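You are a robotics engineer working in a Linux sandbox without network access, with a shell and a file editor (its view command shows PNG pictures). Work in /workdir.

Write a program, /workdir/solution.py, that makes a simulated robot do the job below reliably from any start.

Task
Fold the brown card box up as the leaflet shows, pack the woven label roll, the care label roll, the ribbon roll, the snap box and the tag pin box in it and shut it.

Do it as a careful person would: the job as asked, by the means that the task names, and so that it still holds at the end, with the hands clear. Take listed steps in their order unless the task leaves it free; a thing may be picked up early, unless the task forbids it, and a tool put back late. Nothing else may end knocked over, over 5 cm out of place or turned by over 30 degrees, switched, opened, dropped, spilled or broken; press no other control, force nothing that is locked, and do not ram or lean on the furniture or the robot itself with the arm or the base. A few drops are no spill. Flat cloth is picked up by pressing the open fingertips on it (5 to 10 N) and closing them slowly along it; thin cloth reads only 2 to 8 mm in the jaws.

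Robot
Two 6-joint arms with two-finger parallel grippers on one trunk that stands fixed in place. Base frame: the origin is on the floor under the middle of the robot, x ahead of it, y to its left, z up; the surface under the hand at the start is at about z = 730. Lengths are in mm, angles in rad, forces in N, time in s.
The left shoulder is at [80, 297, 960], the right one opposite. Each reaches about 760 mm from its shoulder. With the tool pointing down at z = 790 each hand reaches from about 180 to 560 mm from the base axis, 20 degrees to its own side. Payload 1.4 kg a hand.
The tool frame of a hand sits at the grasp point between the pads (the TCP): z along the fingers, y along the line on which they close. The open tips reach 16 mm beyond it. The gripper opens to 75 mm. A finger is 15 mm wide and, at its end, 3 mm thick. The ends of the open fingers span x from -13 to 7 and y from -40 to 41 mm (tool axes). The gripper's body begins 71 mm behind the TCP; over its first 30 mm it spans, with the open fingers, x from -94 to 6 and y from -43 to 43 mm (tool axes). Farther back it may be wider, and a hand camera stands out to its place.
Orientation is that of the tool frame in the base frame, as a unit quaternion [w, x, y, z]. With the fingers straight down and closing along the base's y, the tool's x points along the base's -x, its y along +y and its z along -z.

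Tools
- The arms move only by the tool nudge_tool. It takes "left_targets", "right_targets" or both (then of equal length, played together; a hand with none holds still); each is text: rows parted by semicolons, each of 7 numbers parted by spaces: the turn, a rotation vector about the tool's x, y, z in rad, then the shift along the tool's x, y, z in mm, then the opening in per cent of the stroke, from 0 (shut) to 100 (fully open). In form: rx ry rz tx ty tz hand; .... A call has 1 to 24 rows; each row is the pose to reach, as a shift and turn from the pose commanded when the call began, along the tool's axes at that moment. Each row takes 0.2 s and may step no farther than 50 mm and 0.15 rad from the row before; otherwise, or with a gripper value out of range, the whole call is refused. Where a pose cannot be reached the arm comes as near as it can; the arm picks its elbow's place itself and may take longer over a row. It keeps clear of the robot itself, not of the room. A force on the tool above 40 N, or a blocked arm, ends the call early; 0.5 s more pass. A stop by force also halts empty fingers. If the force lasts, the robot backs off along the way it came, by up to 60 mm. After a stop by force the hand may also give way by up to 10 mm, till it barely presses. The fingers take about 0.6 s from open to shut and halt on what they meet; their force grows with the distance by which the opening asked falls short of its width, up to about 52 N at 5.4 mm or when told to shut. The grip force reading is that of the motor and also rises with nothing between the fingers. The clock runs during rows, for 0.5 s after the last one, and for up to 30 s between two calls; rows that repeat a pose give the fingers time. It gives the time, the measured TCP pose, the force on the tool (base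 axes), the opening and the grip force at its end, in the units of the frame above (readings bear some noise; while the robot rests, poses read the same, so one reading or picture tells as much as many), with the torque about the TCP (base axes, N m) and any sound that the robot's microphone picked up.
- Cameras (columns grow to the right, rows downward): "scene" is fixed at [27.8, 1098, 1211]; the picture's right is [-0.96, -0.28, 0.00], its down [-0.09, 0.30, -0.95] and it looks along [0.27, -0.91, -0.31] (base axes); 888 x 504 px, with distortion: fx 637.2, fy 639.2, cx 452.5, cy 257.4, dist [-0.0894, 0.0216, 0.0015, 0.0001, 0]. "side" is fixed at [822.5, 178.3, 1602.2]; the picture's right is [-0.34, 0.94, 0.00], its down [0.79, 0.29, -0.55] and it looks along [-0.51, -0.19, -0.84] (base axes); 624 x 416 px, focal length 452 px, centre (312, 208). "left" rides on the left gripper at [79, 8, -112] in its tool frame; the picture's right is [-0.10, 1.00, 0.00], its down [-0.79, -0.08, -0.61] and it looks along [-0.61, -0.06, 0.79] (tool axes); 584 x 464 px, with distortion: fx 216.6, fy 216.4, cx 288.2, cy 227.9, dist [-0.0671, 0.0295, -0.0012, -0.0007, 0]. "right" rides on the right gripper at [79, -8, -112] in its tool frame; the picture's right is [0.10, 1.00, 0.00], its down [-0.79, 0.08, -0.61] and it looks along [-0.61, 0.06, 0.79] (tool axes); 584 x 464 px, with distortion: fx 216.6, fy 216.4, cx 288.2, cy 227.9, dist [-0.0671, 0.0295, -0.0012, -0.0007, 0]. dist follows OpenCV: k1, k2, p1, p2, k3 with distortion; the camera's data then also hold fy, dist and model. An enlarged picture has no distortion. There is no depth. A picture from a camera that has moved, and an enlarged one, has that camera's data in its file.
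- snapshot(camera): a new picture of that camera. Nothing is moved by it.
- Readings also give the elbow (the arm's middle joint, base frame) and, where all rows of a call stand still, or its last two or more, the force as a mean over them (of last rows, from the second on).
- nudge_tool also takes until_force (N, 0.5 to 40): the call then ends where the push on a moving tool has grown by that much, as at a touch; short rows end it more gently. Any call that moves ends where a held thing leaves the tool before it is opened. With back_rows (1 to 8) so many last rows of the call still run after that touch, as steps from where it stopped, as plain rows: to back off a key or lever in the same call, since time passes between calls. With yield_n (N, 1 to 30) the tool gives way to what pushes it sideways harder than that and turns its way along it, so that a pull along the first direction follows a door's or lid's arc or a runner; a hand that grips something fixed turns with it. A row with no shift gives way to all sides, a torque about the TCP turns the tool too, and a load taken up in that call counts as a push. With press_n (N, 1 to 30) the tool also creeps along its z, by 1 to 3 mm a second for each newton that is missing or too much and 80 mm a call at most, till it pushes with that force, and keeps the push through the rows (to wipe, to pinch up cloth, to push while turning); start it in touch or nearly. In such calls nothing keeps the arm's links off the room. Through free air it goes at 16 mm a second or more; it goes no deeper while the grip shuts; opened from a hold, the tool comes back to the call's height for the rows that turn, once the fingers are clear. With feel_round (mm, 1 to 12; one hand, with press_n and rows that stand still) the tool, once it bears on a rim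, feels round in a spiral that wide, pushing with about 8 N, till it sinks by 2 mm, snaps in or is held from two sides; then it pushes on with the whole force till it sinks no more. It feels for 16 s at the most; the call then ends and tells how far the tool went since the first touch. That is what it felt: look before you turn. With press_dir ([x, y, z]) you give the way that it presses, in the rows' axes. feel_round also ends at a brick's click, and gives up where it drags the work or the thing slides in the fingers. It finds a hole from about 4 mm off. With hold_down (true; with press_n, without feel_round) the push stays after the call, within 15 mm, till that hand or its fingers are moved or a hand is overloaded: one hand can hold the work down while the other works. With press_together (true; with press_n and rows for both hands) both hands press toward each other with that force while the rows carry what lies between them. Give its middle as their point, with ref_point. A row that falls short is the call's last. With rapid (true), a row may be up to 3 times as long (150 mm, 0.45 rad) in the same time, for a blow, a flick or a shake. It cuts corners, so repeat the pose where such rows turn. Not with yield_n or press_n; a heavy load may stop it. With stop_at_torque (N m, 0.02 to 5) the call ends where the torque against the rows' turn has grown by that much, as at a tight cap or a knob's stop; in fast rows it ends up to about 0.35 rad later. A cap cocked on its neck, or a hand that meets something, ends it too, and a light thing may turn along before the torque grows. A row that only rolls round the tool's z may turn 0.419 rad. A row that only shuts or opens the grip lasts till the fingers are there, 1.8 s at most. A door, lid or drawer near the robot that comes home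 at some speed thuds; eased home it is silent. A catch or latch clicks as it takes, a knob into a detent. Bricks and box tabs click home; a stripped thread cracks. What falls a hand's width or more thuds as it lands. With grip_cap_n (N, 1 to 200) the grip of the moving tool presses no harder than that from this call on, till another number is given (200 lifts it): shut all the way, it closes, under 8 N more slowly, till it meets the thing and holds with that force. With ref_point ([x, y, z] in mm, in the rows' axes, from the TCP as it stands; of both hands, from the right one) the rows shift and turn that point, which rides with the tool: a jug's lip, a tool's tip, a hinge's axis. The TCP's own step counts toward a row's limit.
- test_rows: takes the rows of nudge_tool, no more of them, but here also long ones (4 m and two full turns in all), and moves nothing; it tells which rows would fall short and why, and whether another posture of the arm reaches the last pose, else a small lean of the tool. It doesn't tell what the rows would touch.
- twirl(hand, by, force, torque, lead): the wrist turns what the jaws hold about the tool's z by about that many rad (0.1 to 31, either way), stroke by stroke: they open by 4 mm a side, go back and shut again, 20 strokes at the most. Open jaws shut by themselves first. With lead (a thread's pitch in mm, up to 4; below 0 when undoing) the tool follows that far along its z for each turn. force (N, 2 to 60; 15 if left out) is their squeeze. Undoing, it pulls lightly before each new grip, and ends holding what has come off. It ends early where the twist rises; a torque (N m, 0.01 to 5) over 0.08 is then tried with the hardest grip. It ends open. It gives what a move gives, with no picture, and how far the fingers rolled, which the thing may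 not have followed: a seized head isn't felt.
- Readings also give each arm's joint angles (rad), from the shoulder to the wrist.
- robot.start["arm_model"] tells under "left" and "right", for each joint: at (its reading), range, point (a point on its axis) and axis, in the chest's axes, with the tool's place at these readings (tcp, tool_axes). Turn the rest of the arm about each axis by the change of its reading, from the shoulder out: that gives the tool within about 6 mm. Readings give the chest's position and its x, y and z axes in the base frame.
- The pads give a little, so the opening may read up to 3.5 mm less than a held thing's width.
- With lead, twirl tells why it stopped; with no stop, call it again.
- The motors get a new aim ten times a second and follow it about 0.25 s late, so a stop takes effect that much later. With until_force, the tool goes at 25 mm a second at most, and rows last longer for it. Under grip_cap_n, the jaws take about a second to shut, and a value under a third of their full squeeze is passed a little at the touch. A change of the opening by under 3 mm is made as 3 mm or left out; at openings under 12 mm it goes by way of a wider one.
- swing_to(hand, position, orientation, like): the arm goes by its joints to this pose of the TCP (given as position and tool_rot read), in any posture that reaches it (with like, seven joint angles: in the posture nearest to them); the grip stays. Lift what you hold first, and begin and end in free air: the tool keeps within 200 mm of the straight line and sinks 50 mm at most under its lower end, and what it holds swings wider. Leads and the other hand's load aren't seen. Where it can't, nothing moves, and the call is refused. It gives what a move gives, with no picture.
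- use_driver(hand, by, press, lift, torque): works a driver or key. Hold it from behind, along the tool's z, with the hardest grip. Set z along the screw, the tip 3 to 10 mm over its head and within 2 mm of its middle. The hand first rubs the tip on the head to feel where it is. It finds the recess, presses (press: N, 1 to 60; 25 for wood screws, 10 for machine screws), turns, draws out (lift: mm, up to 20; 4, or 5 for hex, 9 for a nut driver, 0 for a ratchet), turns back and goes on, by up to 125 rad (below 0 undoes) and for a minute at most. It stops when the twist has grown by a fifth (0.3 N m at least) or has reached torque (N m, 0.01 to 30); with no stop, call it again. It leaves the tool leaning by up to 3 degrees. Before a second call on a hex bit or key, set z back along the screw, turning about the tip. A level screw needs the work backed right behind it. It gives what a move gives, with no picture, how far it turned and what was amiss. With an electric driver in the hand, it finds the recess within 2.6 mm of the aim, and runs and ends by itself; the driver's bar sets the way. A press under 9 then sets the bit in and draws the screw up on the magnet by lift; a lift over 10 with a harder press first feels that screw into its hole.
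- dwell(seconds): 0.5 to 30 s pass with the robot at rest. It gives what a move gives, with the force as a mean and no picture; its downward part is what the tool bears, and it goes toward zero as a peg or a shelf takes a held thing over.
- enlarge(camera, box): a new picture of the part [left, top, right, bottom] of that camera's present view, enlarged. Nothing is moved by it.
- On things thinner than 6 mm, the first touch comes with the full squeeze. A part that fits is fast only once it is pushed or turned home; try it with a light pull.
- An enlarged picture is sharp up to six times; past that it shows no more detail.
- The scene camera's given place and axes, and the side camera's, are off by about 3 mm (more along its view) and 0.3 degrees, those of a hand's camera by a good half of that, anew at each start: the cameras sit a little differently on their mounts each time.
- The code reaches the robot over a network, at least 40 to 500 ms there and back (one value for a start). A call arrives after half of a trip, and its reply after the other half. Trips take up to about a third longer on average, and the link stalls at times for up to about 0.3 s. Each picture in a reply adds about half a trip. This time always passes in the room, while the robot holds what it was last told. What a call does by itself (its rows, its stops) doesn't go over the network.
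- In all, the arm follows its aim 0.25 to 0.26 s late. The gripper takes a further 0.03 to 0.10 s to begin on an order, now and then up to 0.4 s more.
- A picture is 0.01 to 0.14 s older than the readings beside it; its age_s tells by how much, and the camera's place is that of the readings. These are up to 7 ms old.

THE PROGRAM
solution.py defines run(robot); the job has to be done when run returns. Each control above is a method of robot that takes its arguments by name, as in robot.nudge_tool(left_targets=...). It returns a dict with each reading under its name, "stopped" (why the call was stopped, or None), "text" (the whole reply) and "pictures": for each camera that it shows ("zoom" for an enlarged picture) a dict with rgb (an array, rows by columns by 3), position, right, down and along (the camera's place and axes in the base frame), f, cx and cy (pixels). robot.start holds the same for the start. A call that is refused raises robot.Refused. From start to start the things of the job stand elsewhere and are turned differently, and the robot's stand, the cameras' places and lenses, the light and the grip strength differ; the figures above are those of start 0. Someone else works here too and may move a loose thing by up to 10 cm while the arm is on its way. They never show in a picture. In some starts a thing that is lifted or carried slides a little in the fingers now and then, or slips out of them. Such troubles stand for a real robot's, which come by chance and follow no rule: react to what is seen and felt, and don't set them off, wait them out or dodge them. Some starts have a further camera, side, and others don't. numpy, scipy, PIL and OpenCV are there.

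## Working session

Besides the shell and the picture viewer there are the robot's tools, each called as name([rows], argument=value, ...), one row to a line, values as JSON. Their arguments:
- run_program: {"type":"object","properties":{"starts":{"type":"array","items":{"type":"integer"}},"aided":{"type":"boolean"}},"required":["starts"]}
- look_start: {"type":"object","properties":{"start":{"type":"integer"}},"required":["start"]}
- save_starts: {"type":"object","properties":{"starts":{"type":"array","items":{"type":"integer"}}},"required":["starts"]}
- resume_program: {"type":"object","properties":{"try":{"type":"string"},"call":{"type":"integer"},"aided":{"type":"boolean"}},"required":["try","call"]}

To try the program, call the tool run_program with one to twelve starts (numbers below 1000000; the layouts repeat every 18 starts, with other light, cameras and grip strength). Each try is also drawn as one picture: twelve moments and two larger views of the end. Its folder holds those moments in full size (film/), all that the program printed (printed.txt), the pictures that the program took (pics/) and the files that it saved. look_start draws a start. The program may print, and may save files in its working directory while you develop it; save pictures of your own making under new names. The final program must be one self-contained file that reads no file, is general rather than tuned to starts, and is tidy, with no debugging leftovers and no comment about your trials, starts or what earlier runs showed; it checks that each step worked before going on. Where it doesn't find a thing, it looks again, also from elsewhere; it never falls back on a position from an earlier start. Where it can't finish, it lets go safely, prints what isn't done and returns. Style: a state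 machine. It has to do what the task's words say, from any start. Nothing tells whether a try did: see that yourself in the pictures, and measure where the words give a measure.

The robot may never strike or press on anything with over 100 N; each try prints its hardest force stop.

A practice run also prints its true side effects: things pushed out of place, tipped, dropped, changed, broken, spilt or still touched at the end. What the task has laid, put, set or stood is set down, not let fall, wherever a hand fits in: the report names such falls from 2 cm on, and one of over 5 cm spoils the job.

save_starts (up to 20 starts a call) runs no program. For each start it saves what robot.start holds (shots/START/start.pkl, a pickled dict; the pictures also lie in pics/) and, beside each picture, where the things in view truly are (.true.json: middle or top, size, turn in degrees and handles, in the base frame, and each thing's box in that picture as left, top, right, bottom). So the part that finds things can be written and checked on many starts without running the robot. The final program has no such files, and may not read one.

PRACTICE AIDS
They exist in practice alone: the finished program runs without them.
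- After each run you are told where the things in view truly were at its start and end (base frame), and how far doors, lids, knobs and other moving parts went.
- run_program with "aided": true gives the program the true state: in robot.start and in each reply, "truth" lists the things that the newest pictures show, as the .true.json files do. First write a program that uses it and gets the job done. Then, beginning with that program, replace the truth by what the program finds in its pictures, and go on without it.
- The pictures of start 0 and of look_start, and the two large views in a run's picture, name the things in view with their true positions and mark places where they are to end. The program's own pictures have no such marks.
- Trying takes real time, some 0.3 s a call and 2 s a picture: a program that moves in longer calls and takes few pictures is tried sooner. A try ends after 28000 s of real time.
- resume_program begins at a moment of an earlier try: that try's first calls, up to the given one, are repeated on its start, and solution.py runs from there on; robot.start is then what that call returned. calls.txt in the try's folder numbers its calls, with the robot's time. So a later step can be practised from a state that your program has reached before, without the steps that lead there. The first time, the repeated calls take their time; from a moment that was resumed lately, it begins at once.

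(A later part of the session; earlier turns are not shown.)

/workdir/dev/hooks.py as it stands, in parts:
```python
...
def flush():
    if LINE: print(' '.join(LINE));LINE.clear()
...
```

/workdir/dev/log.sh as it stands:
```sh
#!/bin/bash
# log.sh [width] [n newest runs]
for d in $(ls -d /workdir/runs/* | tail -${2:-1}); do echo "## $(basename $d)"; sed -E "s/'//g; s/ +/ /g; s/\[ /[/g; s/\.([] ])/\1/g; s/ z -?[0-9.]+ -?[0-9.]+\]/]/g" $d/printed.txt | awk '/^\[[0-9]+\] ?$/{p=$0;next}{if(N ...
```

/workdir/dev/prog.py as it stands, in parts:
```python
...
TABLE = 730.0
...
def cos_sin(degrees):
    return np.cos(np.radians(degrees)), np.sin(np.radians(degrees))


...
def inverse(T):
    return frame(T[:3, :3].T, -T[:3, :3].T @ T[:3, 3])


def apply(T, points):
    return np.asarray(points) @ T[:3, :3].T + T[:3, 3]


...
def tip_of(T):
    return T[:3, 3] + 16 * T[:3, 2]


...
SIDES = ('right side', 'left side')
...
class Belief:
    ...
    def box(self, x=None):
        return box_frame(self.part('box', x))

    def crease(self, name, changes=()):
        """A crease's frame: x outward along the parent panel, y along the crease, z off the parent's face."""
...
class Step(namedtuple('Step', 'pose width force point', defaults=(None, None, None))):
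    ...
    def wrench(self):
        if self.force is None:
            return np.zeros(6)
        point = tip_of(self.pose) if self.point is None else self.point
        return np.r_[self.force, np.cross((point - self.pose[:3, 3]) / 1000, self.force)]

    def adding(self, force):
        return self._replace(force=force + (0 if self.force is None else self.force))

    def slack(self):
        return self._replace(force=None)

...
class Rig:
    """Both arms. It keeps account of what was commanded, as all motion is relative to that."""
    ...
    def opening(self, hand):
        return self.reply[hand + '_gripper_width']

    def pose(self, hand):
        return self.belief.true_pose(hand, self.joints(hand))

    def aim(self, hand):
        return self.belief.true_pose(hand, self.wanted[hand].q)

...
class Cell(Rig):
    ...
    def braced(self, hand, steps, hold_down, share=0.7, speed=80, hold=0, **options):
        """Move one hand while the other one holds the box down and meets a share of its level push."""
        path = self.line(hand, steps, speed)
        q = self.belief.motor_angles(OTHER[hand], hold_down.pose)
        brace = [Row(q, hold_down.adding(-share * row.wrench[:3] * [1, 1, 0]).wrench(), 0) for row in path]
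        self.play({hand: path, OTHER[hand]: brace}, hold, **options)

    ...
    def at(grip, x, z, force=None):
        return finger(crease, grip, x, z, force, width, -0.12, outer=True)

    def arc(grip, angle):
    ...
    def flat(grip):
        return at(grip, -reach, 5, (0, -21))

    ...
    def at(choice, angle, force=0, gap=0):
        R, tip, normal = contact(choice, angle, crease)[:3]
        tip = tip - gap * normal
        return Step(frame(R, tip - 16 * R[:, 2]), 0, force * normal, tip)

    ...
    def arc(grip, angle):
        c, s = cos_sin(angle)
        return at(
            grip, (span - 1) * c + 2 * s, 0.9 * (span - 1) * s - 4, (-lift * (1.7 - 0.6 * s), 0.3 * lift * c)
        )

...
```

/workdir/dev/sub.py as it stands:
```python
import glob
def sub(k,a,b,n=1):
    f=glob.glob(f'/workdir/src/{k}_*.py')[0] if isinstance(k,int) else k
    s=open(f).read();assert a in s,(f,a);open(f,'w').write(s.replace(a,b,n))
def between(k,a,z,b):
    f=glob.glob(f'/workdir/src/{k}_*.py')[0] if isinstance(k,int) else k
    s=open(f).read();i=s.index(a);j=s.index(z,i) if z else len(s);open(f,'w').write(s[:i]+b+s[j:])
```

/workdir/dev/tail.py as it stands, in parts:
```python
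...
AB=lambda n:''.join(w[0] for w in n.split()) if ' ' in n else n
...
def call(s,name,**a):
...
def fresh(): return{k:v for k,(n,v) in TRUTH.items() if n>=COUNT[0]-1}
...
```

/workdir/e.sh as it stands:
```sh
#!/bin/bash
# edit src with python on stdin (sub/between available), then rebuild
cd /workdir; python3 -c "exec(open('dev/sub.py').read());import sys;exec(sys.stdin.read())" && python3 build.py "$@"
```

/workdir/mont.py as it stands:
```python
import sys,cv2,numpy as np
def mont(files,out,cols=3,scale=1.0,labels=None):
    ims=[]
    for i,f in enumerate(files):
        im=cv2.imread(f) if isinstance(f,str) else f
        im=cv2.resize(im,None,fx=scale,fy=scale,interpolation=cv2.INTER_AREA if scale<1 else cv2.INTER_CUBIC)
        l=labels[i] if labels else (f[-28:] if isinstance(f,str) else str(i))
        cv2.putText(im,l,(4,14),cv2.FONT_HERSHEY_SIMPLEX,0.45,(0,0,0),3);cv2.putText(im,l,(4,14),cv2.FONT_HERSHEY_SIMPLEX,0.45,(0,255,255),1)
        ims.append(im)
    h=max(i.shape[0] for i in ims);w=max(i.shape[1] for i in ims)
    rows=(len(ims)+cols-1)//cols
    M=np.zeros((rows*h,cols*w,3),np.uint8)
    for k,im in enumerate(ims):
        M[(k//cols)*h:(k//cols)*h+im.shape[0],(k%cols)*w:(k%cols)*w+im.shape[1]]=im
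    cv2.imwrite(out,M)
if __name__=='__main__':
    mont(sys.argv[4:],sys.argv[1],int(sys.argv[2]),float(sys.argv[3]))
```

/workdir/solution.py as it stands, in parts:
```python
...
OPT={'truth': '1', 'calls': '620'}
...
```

run_program(starts=[4,0], aided=true)

```text
start 4: the program ran to its end; ended at 727 s after 415 calls; force stops 0; side effects: none; picture: runs/062_start4/film.png
truly, at the start (base frame, mm): brown card box middle [379.0, 28.0, 731.0], turned 177.0 degrees; woven label roll middle [491.0, -284.0, 739.0], turned 12.0 degrees; brown card box inside top [379.0, 26.0, 733.0], turned 177.0 degrees; care label roll middle [602.0, -163.0, 740.0], turned -83.0 degrees; ribbon roll middle [576.0, 24.0, 738.0], turned -171.0 degrees; snap box middle [693.0, 242.0, 740.0], turned 122.0 degrees; tag pin box middle [600.0, 123.0, 740.0], turned -125.0 degrees; brown card box wall top middle [384.0, 143.0, 731.0], turned to -0.0 degrees (shut 90.0, open 0.0); brown card box inner wall middle [386.0, 168.0, 731.0], turned to 0.0 degrees (shut 90.0, open 0.0); brown card box front wall middle [383.0, 117.0, 731.0], turned to -0.0 degrees (shut 90.0, open 0.0); brown card box right front ear middle [264.0, 125.0, 731.0], turned to -0.0 degrees (shut 90.0, open 0.0); brown card box left front ear middle [502.0, 114.0, 731.0], turned to -0.0 degrees (shut 90.0, open 0.0); brown card box right side middle [260.0, 33.0, 731.0], turned to 0.0 degrees (shut 90.0, open 0.0); brown card box left side middle [498.0, 22.0, 731.0], turned to 0.0 degrees (shut 90.0, open 0.0); brown card box back wall middle [375.0, -62.0, 731.0], turned to -0.0 degrees (shut 90.0, open 0.0); brown card box right back ear middle [256.0, -56.0, 731.0], turned to 0.0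 degrees (shut 90.0, open 0.0)
truly, at the end (base frame, mm): brown card box middle [391.0, 20.0, 731.0], turned -177.0 degrees; woven label roll middle [491.0, -284.0, 739.0], turned 12.0 degrees; brown card box inside top [391.0, 18.0, 733.0], turned -177.0 degrees; care label roll middle [602.0, -163.0, 740.0], turned -83.0 degrees; ribbon roll middle [575.0, 213.0, 738.0], turned -139.0 degrees; snap box middle [693.0, 242.0, 740.0], turned 122.0 degrees; tag pin box middle [600.0, 123.0, 740.0], turned -125.0 degrees; small square tray middle [370.0, 410.0, 741.0], turned -90.0 degrees; brown card box lid flap middle [405.0, -232.0, 732.0], turned to 0.2 degrees (shut 90.0, open 0.0); brown card box right lid wing middle [292.0, -162.0, 732.0], turned to 0.4 degrees (shut 90.0, open 0.0); spare label bundle middle [335.0, 522.0, 742.0], turned -84.0 degrees; brown card box wall top middle [386.0, 112.0, 771.0], turned to 57.8 degrees (shut 90.0, open 0.0); thread reel middle [415.0, 520.0, 757.0], turned 90.0 degrees; brown card box lid middle [400.0, -153.0, 732.0], turned to -0.2 degrees (shut 90.0, open 0.0); brown card box inner wall middle [387.0, 90.0, 782.0], turned to 47.1 degrees (shut 90.0, open 0.0); brown card box right front ear middle [318.0, 82.0, 755.0], turned to 85.4 degrees (shut 90.0, open 0.0)
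truly, parts that move: brown card box wall top turns from 90 (shut) to 0 (open) degrees: -0 at the start, -0.2 to 98.8 on the way, 57.8 at the end; brown card box inner wall turns from 90 (shut) to 0 (open) degrees: 0 at the start, -0.2 to 82.1 on the way, 47.1 at the end; brown card box front wall turns from 90 (shut) to 0 (open) degrees: -0 at the start, -0.2 to 95.8 on the way, 53.7 at the end; brown card box right front ear turns from 90 (shut) to 0 (open) degrees: -0 at the start, -78.4 to 149.6 on the way, 85.4 at the end; brown card box left front ear turns from 90 (shut) to 0 (open) degrees: -0 at the start, -16 to 143.7 on the way, 80.9 at the end; brown card box right side turns from 90 (shut) to 0 (open) degrees: 0 at the start, 0 to 161.1 on the way, 87.2 at the end; brown card box left side turns from 90 (shut) to 0 (open) degrees: 0 at the start, 0 to 142 on the way, 80.2 at the end; brown card box back wall turns from 90 (shut) to 0 (open) degrees: -0 at the start, -0.9 to 0.5 on the way, 0.2 at the end

start 0: the program ran to its end; ended at 1057 s after 573 calls; force stops 0; side effects: none; picture: runs/062_start0/film.png
truly, at the start (base frame, mm): brown card box middle [298.0, 76.0, 731.0], turned 165.0 degrees; woven label roll middle [548.0, 105.0, 739.0], turned 156.0 degrees; brown card box inside top [297.0, 74.0, 733.0], turned 165.0 degrees; care label roll middle [503.0, 11.0, 740.0], turned -30.0 degrees; ribbon roll middle [464.0, 189.0, 738.0], turned -179.0 degrees; snap box middle [585.0, -54.0, 740.0], turned 93.0 degrees; tag pin box middle [476.0, 308.0, 740.0], turned 46.0 degrees; brown card box inner wall middle [333.0, 212.0, 731.0], turned to 0.0 degrees (shut 90.0, open 0.0); brown card box wall top middle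 [326.0, 187.0, 731.0], turned to -0.0 degrees (shut 90.0, open 0.0); brown card box front wall middle [320.0, 162.0, 731.0], turned to -0.0 degrees (shut 90.0, open 0.0); brown card box right front ear middle [205.0, 195.0, 731.0], turned to -0.0 degrees (shut 90.0, open 0.0); brown card box lid flap middle [234.0, -169.0, 731.0], turned to 0.0 degrees (shut 90.0, open 0.0); brown card box left front ear middle [436.0, 135.0, 731.0], turned to -0.0 degrees (shut 90.0, open 0.0); brown card box right side middle [182.0, 106.0, 731.0], turned to 0.0 degrees (shut 90.0, open 0.0); small square tray middle [270.0, 460.0, 741.0], turned -90.0 degrees; brown card box left lid wing middle [359.0, -122.0, 731.0], turned to 0.0 degrees (shut 90.0, open 0.0)
truly, at the end (base frame, mm): brown card box middle [384.0, 17.0, 731.0], turned -175.0 degrees; woven label roll middle [553.0, 203.0, 739.0], turned 156.0 degrees; brown card box inside top [384.0, 15.0, 733.0], turned -175.0 degrees; care label roll middle [361.0, 286.0, 740.0], turned 1.0 degrees; ribbon roll middle [566.0, 297.0, 738.0], turned -148.0 degrees; snap box middle [585.0, -54.0, 740.0], turned 93.0 degrees; tag pin box middle [476.0, 308.0, 740.0], turned 46.0 degrees; small square tray middle [270.0, 460.0, 741.0], turned -90.0 degrees; brown card box lid flap middle [404.0, -235.0, 732.0], turned to 0.3 degrees (shut 90.0, open 0.0); brown card box right lid wing middle [290.0, -167.0, 732.0], turned to 0.2 degrees (shut 90.0, open 0.0); brown card box wall top middle [377.0, 105.0, 772.0], turned to 84.1 degrees (shut 90.0, open 0.0); brown card box lid middle [398.0, -156.0, 732.0], turned to -0.1 degrees (shut 90.0, open 0.0); brown card box inner wall middle [379.0, 84.0, 787.0], turned to 1.6 degrees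 (shut 90.0, open 0.0); thread reel middle [315.0, 570.0, 757.0], turned 90.0 degrees; folded yellow t-shirt middle [475.0, 500.0, 761.0], turned -89.0 degrees; brown card box front wall middle [378.0, 95.0, 751.0], turned to 57.4 degrees (shut 90.0, open 0.0)
truly, parts that move: brown card box inner wall turns from 90 (shut) to 0 (open) degrees: 0 at the start, -1.2 to 13.7 on the way, 1.6 at the end; brown card box wall top turns from 90 (shut) to 0 (open) degrees: -0 at the start, -0.2 to 139.8 on the way, 84.1 at the end; brown card box front wall turns from 90 (shut) to 0 (open) degrees: -0 at the start, -0.5 to 106.3 on the way, 57.4 at the end; brown card box right front ear turns from 90 (shut) to 0 (open) degrees: -0 at the start, -0 to 0.5 on the way, 0.5 at the end; brown card box lid flap turns from 90 (shut) to 0 (open) degrees: 0 at the start, 0 to 0.5 on the way, 0.3 at the end; brown card box left front ear turns from 90 (shut) to 0 (open) degrees: -0 at the start, -8.2 to 170.2 on the way, 95 at the end; brown card box right side turns from 90 (shut) to 0 (open) degrees: 0 at the start, 0 to 0.4 on the way, 0.3 at the end; brown card box left lid wing turns from 90 (shut) to 0 (open) degrees: 0 at the start, 0 to 0.3 on the way, 0.3 at the end
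```

```bash
cd /workdir; dev/log.sh 170 2
```

```text
## 062_start0
[0] @7 1.00 302,73,165 LOOK@13 True (0.993) [6 -2.6 0.5] LOOK@19 True (1.01) [6.7 -3.7 0.3] LOOK@22 True (1.01) [6.4 -1.7 0.3]
> search ITEM@29 wlr 1.8 [9 -1] 0 ITEM@29 sb 1.46 [9 -2] 3 = ()
[33]hold woven label roll spot (left,24,6.02) s14
> pick_up (woven label roll,left,24,6.02)
> set_down [554 106 730] way n6 zmax35 s16 to [561 199 730]
[49]hold care label roll spot (left,16,5.76) s14
> pick_up (care label roll,left,16,5.76)
> set_down [509 11 730] way n15 zmax35 s21 to [369 283 730]
[65]hold ribbon roll spot (left,31,6.02) s14
> pick_up (ribbon roll,left,31,6.02)
> set_down [468 187 730] way n8 zmax34 s17 to [573 295 730]
[81]> slide_box [380 25 3.2] L s25 ((0,-140),left,0,0,9) R s25 ((-45,200),right,0,0,9) gap117
 @92 1.00 363,28,178 [6.2 -1.9 0.7]
> slide_box [380 25 3.2] L s25 ((0,-140),left,0,0,9) R s25 ((0,200),right,0,0,9) gap169 LOOK@96 True (0.992) [6.6 -3.4 0.4]
 @104 1.00 373,26,181 [5.9 -1.5 -0.1]
> prise right side L s5 (0,-0.15,-1) LOOK@107 True (1.04) [6.3 -3.3 -0.3] = True
[113]> bend right side 170 R s10 (25,-0.15,1) L s25 ([445 82 747],4) gap35 LOOK@116 True (0.993) [6.8 -2.1 -0.5]
 @128 0.65 372,22,182 [5.6 -3.9 0.2] rs=95
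[128]> prise left side L s25 (25,-0.15,1) = True
[137]> bend left side 170 L s25 (25,-0.3,1) R s20 ([343 -67 749],15.3) gap32 LOOK@140 True (0.732) [6.1 -3 0.1]
 @154 1.00 371,26,184 [8 -3.3 0.1] ls=76/76
[154]> bend left side 170 L s25 (25,-0.15,1) R s25 ([341 -64 749],15.3) gap26
 @168 1.00 370,26,184 [6.7 -3.2 0.3] rs=102 ls=81/80
[168]> bend left side 170 L s25 (0,-0.3,1) R s3 ([300 -34 747],4.65) gap42
 @184 1.00 368,30,186 [5.8 -2 -0.3] ls=81/81
[184]> bend left side 170 L s25 (25,-0.3,1) R s25 ([377 -60 748],16.6) gap33
 @198 1.00 368,30,186 [6 -2.5 -0.2] ls=82/82
[198]> bend left side 170 L s25 (25,-0.3,1) R s25 ([340 -61 749],15.3) gap37
 @212 1.00 367,30,186 [6.7 -2.6 0.5] ls=82/82
[212]> slide_box [380 25 3.2] L s25 ((0,-140),left,0.25,0,9) R s25 ((0,200),right,0.25,0.25,9) gap233 LOOK@216 True (0.739) [6.4 -3.7 0.3]
 @225 0.83 375,28,185 [5.5 -2.1 -0 ]
> bend left side 170 L s25 (25,-0.15,1) R s24 ([380 -64 747],18.6) gap30
 @239 1.00 375,28,185 [6.4 -3.4 -0.1] ls=83/83
[239]> bend left side 170 L s25 (25,-0.15,1) R s25 ([346 -62 749],15.3) gap27 LOOK@242 True (0.81) [6.4 -4.9 -0.3]
 @252 1.00 376,28,185 [6.6 -3.4 -0 ] ls=83/83
[252]> bend left side 170 L s25 (25,-0.15,1) R s25 ([347 -62 749],15.3) gap27 LOOK@255 True (0.818) [6.4 -4.9 -0.3]
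 @265 1.00 375,28,185 [6.3 -3.4 -0 ] ls=83/83
[265]> fold_ear right front ear 140 L s25 (R,0.4,16.7) R s25 ([438 -118 749],0) gap34 LOOK@268 False (0.461,0.477,0.465) [6.3 -3.4 -0 ]
ears: the box does not look as expected
> withdraw
 @275 0.65 374,28,185 rs=103 rfe=0
[275]> fold_ear right front ear 140 L s24 (R,0.4,15.5) R s25 ([437 -117 749],0.65) gap41 LOOK@278 False (0.419,0.0948,0.42) [4.8 -3.2 -0 ]
ears: the box does not look as expected
> withdraw
 @285 0.66 374,26,185 rs=103 rfe=0
[285]> fold_ear right front ear 140 L s25 (R,0,18.4) R s25 ([386 -123 749],0) gap105 LOOK@288 False (0.362,0.0889,0.359) [4.9 -4.9 -0.2]
ears: the box does not look as expected
> withdraw
 @295 0.65 373,27,185 rs=103 rfe=0
[295]> fold_ear right front ear 140 L s25 (R,0.4,16.8) R s25 ([386 -122 749],0.65) gap58 LOOK@298 False (0.455,0.477,0.47) [4.2 -3.8 -0.2]
ears: the box does not look as expected
> withdraw
 @305 0.65 374,28,185 [5.2 -2.9 -0 ] rs=103 rfe=0
[305]> fold_ear left front ear 140 L s25 (R,0.4,14.7) R s25 ([387 -121 749],0) gap90 LOOK@308 True (1) [6.5 -3.3 -0.1]
 @318 1.00 375,26,185 [6.9 -4.8 -0 ] ls=74/74 lfe=79/79
[318]> fold_ear right back ear 160 R s25 (R,0.4,18.9) L s25 ([367 121 749],1.3) gap39 LOOK@321 True (0.608,0.608) [5.4 -4.4 -0 ]
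 @333 0.68 373,26,185 [5.3 -4.3 0.1] rs=104 rbe=93
[333]> fold_ear left back ear 160 R s25 (R,0.4,16.3) L s25 ([315 116 749],1.3) gap32
 @347 1.00 375,27,185 [6.9 -2.7 0.1] ls=71/70 lbe=94/94
[347]> set_panel right side 95 L s25 (0,0,1) LOOK@350 False (0.456,0.225,0.458) [6.9 -2.7 0.1]
ears: the box does not look as expected
> withdraw
 @356 0.68 374,28,185 [6.3 -2.5 0.1] rs=104 rbe=1/1
[356]> fold_ear right back ear 160 R s24 (R,0,18.3) L s25 ([363 124 749],2) gap55 LOOK@359 False (0.539,0.542,0.539) [6.3 -2.5 0.1]
ears: the box does not look as expected
> withdraw
 @366 0.68 374,27,185 [6.3 -3.2 0.2] rs=104 rbe=2
[366]> fold_ear right back ear 160 R s24 (R,0,18.3) L s25 ([364 127 748],4.65) gap45 LOOK@369 True (0.551,0.554) [2.9 -2.1 0.2]
 @380 0.70 375,27,185 [6.6 -3.1 0.2] rs=104 rbe=93
[380]> set_panel right side 95 R s25 (0,0,-1) LOOK@383 False (0.375,0.185,0.328) [6.6 -3.1 0.2]
ears: the box does not look as expected
> withdraw
 @389 0.68 375,26,185 [6.9 -3.9 0.1] rs=104 rbe=1/1
[389]> fold_ear right back ear 160 R s21 (R,0.4,12.9) L s25 ([368 124 749],3.3) gap72 LOOK@392 True (0.674,0.674) [4.6 -2.7 0.3]
 @404 0.70 374,26,185 [5.1 -3.7 0 ] rs=104 rbe=93
[404]> set_panel right side 95 L s25 (0,-0.25,1) LOOK@407 False (0.535,0.203,0.523) [5.1 -3.7 0 ]
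ears: the box does not look as expected
> withdraw
 @413 0.67 374,27,185 [5.2 -2.7 0.2] rs=104 rbe=1/1
[413]> set_panel left side 95 L s25 (25,0.5,-1) LOOK@416 True (0.658,0.25,0.65) [5.8 -3 -0.2]
 @423 1.00 379,24,185 [6 -3 -0.1] ls=84/83
[423]> set_panel left side 95 L s25 (25,0.25,-1)
 @433 1.00 384,19,185 [6.8 -2.3 -0.1] ls=84/83
[433]> set_panel left side 95 L s23 (25,0.25,-1) LOOK@436 True (0.748) [6 -2.7 -0.3]
 @443 1.00 389,12,185 [6.5 -3 -0.1] ls=84/83
[443]> lift_front False L s25 (0,0,1) R s25 ([358 -36 749],1.3) gap38
> lift_front True L s25 (0,0,1) R s24 ([391 -40 748],5.3) gap36 LOOK@454 True (0.731) [6.3 -5 -0.4]
 @467 0.73 388,11,185 [6.2 -3.4 -0.2] front=46/46 top=4/4 inner=2/1
[467]> roll_front L s25 (-15,0.15,1) R s25 ([354 -33 749],3.3) gap31 LOOK@470 True (0.562,0.552) [5.6 -5.2 -0.5] = False
 @493 0.75 389,11,184 [7 -4.3 0.5] ls=68/67 lfe=100/100 front=56/57 top=84/84 inner=2/2
[493]> roll_front L s25 (0,0,1) R s24 ([389 -34 747],7.3) gap45 LOOK@496 True (0.681,0.692) [7.7 -4.8 0.3] = False
 @519 0.75 389,12,185 [6.3 -3.8 -0.4] ls=84/83 front=57/57 top=84/84 inner=1/0
[519]> roll_front L s25 (-15,0.15,1) R s25 ([389 -33 747],6.65) gap44 = False
 @545 0.75 390,13,185 [6.6 -2.9 -0.3] lfe=88/88 front=57/57 top=84/84 inner=2/2
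[545]> roll_front L s25 (-15,-0.15,1) R s24 ([390 -32 747],7.3) gap46 LOOK@548 True (0.96) [7 -3.5 -0.5] = False
 @571 0.76 390,13,185 [6 -3.6 -0.3] lfe=95/95 front=57/57 top=84/84 inner=2/2
[571]Not done: could not lock the front wall (state front) The box is not shut Still to pack: woven label roll, care label roll, ribbon roll, snap box, tag pin box.
## 062_start4
[0] @7 1.00 377,28,177 
> search = ()
[33]hold ribbon roll spot (left,31,5.76) s14
> pick_up (ribbon roll,left,31,5.76)
> set_down [576 24 730] way n10 zmax34 s25 to [579 211 730]
[49]> slide_box [407.1 25 3.2] L s25 ((0,-140),left,0,0,9) R s25 ((0,200),right,0,0,9) gap181
 @60 1.00 396,24,181 
> prise right side L s25 (0,0,-1) = True
[69]> bend right side 170 L s25 (-25,0,-1) R s25 ([469 -33 747],6) gap23 SHORT@81 14
 @88 1.01 396,27,179 rs=87/87 rfe=-39/-39 rbe=-40/-39
[88]> slide_box [380 25 3.2] L s25 ((0,-140),left,0,0,9) R s25 ((0,200),right,0,0,9) gap182
 @102 1.00 390,26,180 
> prise left side L s24 (25,-0.3,1) = True
[111]> bend left side 170 L s9 (25,-0.3,-1) R s22 ([355 -27 749],3.3) gap35
 @135 1.00 395,26,180 ls=83/83
[135]> slide_box [380 25 3.2] L s25 ((0,-140),left,0,0,9) R s25 ((0,200),right,0,0,9) gap184
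 @149 1.00 388,26,181 
> fold_ear right front ear 140 L s25 (R,0,18.1) R s25 ([391 -124 749],0) gap78
 @164 1.00 389,23,181 rs=83 rfe=82/82
[164]> fold_ear left front ear 140 L s25 (R,0,16.3) R s25 ([391 -127 749],0) gap95
 @178 1.00 392,22,181 ls=72/72 lfe=79/79
[178]> fold_ear right back ear 160 R s18 (R,0,20.1) L s25 ([387 119 749],2.65) gap61
 @192 1.00 389,23,181 rs=80/79 rbe=91/91
[192]> fold_ear left back ear 160 R s25 (R,0.4,16.1) L s25 ([384 119 749],2.65) gap42
 @205 0.99 392,23,181 ls=70/70 lbe=94/94
[205]> set_panel right side 95 R s25 (0,0,-1)
 @215 1.01 392,22,180 rs=89
[215]> set_panel left side 95 L s-3 (0,0.25,1)
 @225 1.00 396,14,180 ls=79/79 lfe=65/65
[225]> slide_box [380 25 3.2] L s25 ((0,-140),left,0,0,9) R s25 ((0,200),right,0,0,9) gap173
 @237 1.00 386,20,182 
> fold_ear left front ear 140 L s25 (R,0.4,12.4) R s25 ([391 -130 749],0) gap96
 @251 1.00 388,18,182 ls=71/71 lfe=80/80
[251]> set_panel left side 95 L s1 (25,0.5,-1)
 @261 1.00 390,15,182 ls=79/79
[261]> set_panel left side 95 L s17 (25,0.5,-1)
 @271 1.00 394,7,182 ls=79/79
[271]> slide_box [380 25 3.2] L s25 ((0,-140),left,0,0,9) R s25 ((0,200),right,0,0,9) gap165
 @282 1.00 384,20,183 
> lift_front False L s25 (0,0,1) R s25 ([352 -27 749],1.3) gap36
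> lift_front True L s25 (0,0,1) R s25 ([386 -33 747],6.65) gap33
 @306 1.00 386,19,183 front=48/48 top=2/1 inner=2/1
[306]> roll_front L s25 (15,0.15,1) R s21 ([385 -27 747],6.65) gap31 = False
 @332 0.94 387,18,183 front=53/53 top=57/57 inner=6/6
[332]> roll_front L s25 (0,-0.15,1) R s23 ([385 -27 747],7.3) gap38 STOP@341 stopped in row 3 (left hand): the held t = False
 @361 0.95 387,17,183 front=53/54 top=58/58 inner=47/47
[361]> roll_front L s25 (15,0.15,1) R s22 ([386 -29 747],6.65) gap31 = False
 @387 0.96 388,18,183 front=53/54 top=58/58 inner=42/42
[387]> roll_front L s25 (-15,0,1) R s23 ([386 -28 747],7.3) gap41 = False
 @413 0.95 388,18,183 front=53/54 top=58/58 inner=47/47
[413]Not done: could not lock the front wall (state front) The box is not shut Still to pack: woven label roll, care label roll, ribbon roll, snap box, tag pin box.
```

```bash
cd /workdir; cat >> dev/tail.py <<'EOF'
if 'trace' in OPT:
    WATCH=OPT['trace'].split(',');_play=Rig.play
    def play(s,paths,*a,**k):
        _play(s,paths,*a,**k);low=[h for h in paths if s.pose(h)[2,3]<TABLE+int(OPT.get('low',85))]
        if not low: return
        flush();Bi=inverse(s.belief.box());n=COUNT[0];s.call('snapshot',camera=OPT.get('cam',low[0]));t=fresh()
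        f=lambda v:','.join('%.0f'%x for x in v)
        print('   %d'%n,*['%s=%.0f'%(w,v) for w in WATCH for k,v in t.items() if AB(k)==w],*['| %s %s want %s w%.0f F%s'%(h[0],f(apply(Bi,tip_of(s.pose(h)))),f(apply(Bi,tip_of(s.aim(h)))),s.opening(h),f(Bi[:3,:3]@s.wanted[h].wrench[:3])) for h in low[:int(OPT.get('hands',1))]])
    Rig.play=play
EOF
./e.sh dev truth=1 calls=112 trace=ls,lfe resume=/workdir/runs/062_start4/s0111.pkl <<'EOF'
sub(6,"cell.braced(hand,[arc(grip,152),flat(grip)],hold_down,speed=30,hold=5);angle=168","""presses=[flat(grip,145,10,24),flat(grip,150,23,22),flat(grip,165,24,14)]
        cell.braced(hand,presses,hold_down,speed=12,hold=5);angle=168""")
sub(6,"    def flat(grip): return at(grip,-reach,5,(0,-21))\n","""    def flat(grip,angle=165,force=24,slant=14):
        c,s=cos_sin(slant);return arc(grip,angle).slack().adding(force*(1 if name in SIDES else 0.8)*crease[:3,:3]@[-s,0,-c])
""")
EOF
tail -2 runs/062_start4/calls.txt
```

```text
2986 lines; long: [931, 1056, 2345]
414 724.5 s nudge_tool
415 727.2 s nudge_tool
```

resume_program(try="062_start4", call=111, aided=true)

```text
start 4: the program ran to its end; ended at 233 s after 42 calls; force stops 0; side effects: none; picture: runs/063_start4/film.png
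truly, at the start (base frame, mm): brown card box middle [379.0, 28.0, 731.0], turned 177.0 degrees; woven label roll middle [491.0, -284.0, 739.0], turned 12.0 degrees; brown card box inside top [379.0, 26.0, 733.0], turned 177.0 degrees; care label roll middle [602.0, -163.0, 740.0], turned -83.0 degrees; ribbon roll middle [576.0, 24.0, 738.0], turned -171.0 degrees; snap box middle [693.0, 242.0, 740.0], turned 122.0 degrees; tag pin box middle [600.0, 123.0, 740.0], turned -125.0 degrees; brown card box wall top middle [384.0, 143.0, 731.0], turned to -0.0 degrees (shut 90.0, open 0.0); brown card box inner wall middle [386.0, 168.0, 731.0], turned to 0.0 degrees (shut 90.0, open 0.0); brown card box front wall middle [383.0, 117.0, 731.0], turned to -0.0 degrees (shut 90.0, open 0.0); brown card box right front ear middle [264.0, 125.0, 731.0], turned to -0.0 degrees (shut 90.0, open 0.0); brown card box left front ear middle [502.0, 114.0, 731.0], turned to -0.0 degrees (shut 90.0, open 0.0); brown card box right side middle [260.0, 33.0, 731.0], turned to 0.0 degrees (shut 90.0, open 0.0); brown card box left side middle [498.0, 22.0, 731.0], turned to 0.0 degrees (shut 90.0, open 0.0); brown card box back wall middle [375.0, -62.0, 731.0], turned to -0.0 degrees (shut 90.0, open 0.0); brown card box right back ear middle [256.0, -56.0, 731.0], turned to 0.0 degrees (shut 90.0, open 0.0)
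truly, at the end (base frame, mm): brown card box middle [394.0, 27.0, 731.0], turned -180.0 degrees; woven label roll middle [491.0, -284.0, 739.0], turned 12.0 degrees; brown card box inside top [394.0, 26.0, 733.0], turned -180.0 degrees; care label roll middle [602.0, -163.0, 740.0], turned -83.0 degrees; ribbon roll middle [575.0, 213.0, 738.0], turned -139.0 degrees; snap box middle [693.0, 242.0, 740.0], turned 122.0 degrees; tag pin box middle [600.0, 123.0, 740.0], turned -125.0 degrees; brown card box left front ear middle [496.0, 120.0, 754.0], turned to -6.0 degrees (shut 90.0, open 0.0); brown card box left back ear middle [497.0, -61.0, 753.0], turned to -5.9 degrees (shut 90.0, open 0.0); brown card box left lid wing middle [504.0, -148.0, 732.0], turned to 0.3 degrees (shut 90.0, open 0.0); brown card box wall top middle [393.0, 142.0, 732.0], turned to -0.1 degrees (shut 90.0, open 0.0); brown card box left side middle [493.0, 28.0, 754.0], turned to 83.2 degrees (shut 90.0, open 0.0); brown card box inner wall middle [393.0, 168.0, 732.0], turned to 0.1 degrees (shut 90.0, open 0.0); brown card box front wall middle [394.0, 117.0, 732.0], turned to 0.1 degrees (shut 90.0, open 0.0); brown card box back wall middle [395.0, -62.0, 732.0], turned to 0.0 degrees (shut 90.0, open 0.0); brown card box lid middle [395.0, -146.0, 732.0], turned to -0.0 degrees (shut 90.0, open 0.0)
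truly, parts that move: brown card box wall top turns from 90 (shut) to 0 (open) degrees: -0 at the start, -0.1 to -0 on the way, -0.1 at the end; brown card box inner wall turns from 90 (shut) to 0 (open) degrees: 0 at the start, 0 to 0.1 on the way, 0.1 at the end; brown card box front wall turns from 90 (shut) to 0 (open) degrees: -0 at the start, -0.1 to 0.1 on the way, 0.1 at the end; brown card box right front ear turns from 90 (shut) to 0 (open) degrees: -0 at the start, -78.4 to -0 on the way, -39.3 at the end; brown card box left front ear turns from 90 (shut) to 0 (open) degrees: -0 at the start, -16 to -0 on the way, -6 at the end; brown card box right side turns from 90 (shut) to 0 (open) degrees: 0 at the start, 0 to 161.1 on the way, 87 at the end; brown card box left side turns from 90 (shut) to 0 (open) degrees: 0 at the start, 0 to 142.5 on the way, 83.2 at the end; brown card box back wall turns from 90 (shut) to 0 (open) degrees: -0 at the start, -0.1 to 0.2 on the way, 0 at the end
```

```bash
cd /workdir; dev/log.sh 170; python3 mont.py v/m.png 3 0.8 $(ls runs/062_start0/pics/*.png | awk -F/ '$4>="106" && $4<"129"' | head -6); ls runs/062_start0/pics/*.png | wc -l
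```

```text
## 063_start4
[111]> bend left side 170 L s10 (25,-0.3,-1) R s22 ([355 -27 749],3.3) gap34
 113 ls=4 lfe=0 | l -110,-29,62 want -113,-26,66 w75 F0,0,0
 115 ls=4 lfe=0 | l -110,-29,62 want -113,-26,66 w75 F0,0,0
 118 ls=4 lfe=0 | l -109,-28,8 want -113,-26,6 w74 F0,0,-1
 120 ls=16 lfe=0 | l -99,-24,19 want -99,-26,19 w75 F6,-0,1
 122 ls=30 lfe=0 | l -95,-25,28 want -92,-26,29 w75 F5,-0,1
 124 ls=48 lfe=0 | l -87,-25,39 want -83,-26,36 w75 F6,0,1
 126 ls=64 lfe=0 | l -77,-25,46 want -73,-26,40 w75 F5,0,1
 128 ls=100 lfe=0 | l -53,-24,42 want -62,-26,40 w75 F6,0,-1
 130 ls=135 lfe=-1 | l -35,-25,33 want -42,-26,35 w75 F3,0,-5
 132 ls=135 lfe=-2 | l -36,-24,31 want -32,-26,27 w75 F1,-0,-6
 134 ls=135 lfe=-2 | l -36,-25,30 want -32,-26,27 w75 F1,-0,-6
 136 ls=136 lfe=-3 | l -36,-25,29 want -32,-26,27 w75 F1,0,-7
 138 ls=136 lfe=-4 | l -35,-24,29 want -32,-26,27 w75 F1,-0,-7
 140 ls=137 lfe=-4 | l -35,-24,29 want -32,-26,27 w75 F2,0,-8
SHORT@142 5
 142 ls=142 lfe=-16 | l -29,-26,24 want -27,-26,16 w75 F6,0,-23
 144 ls=83 lfe=-6 | r 41,53,-3 want 34,50,1 w0 F0,0,-22
 @153 1.00 395,25,180 ls=83/83 lfe=-6/-6 lbe=-6/-6
[153]stopped at 153
130
```

```bash
cd /workdir; ls; wc -l src/*; ls runs | tail -8
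```

```text
build.py
dev
e.sh
mont.py
pics
runs
shots
solution.py
src
start0
v
   201 src/1_base.py
   199 src/2_pictures.py
    58 src/3_finding.py
   121 src/4_rig.py
   229 src/5_cell.py
   371 src/6_folding.py
   175 src/7_packing.py
   171 src/8_job.py
  1525 total
057_start4
058_start4
059_start4
060_start4
061_start4
062_start0
062_start4
063_start4
```

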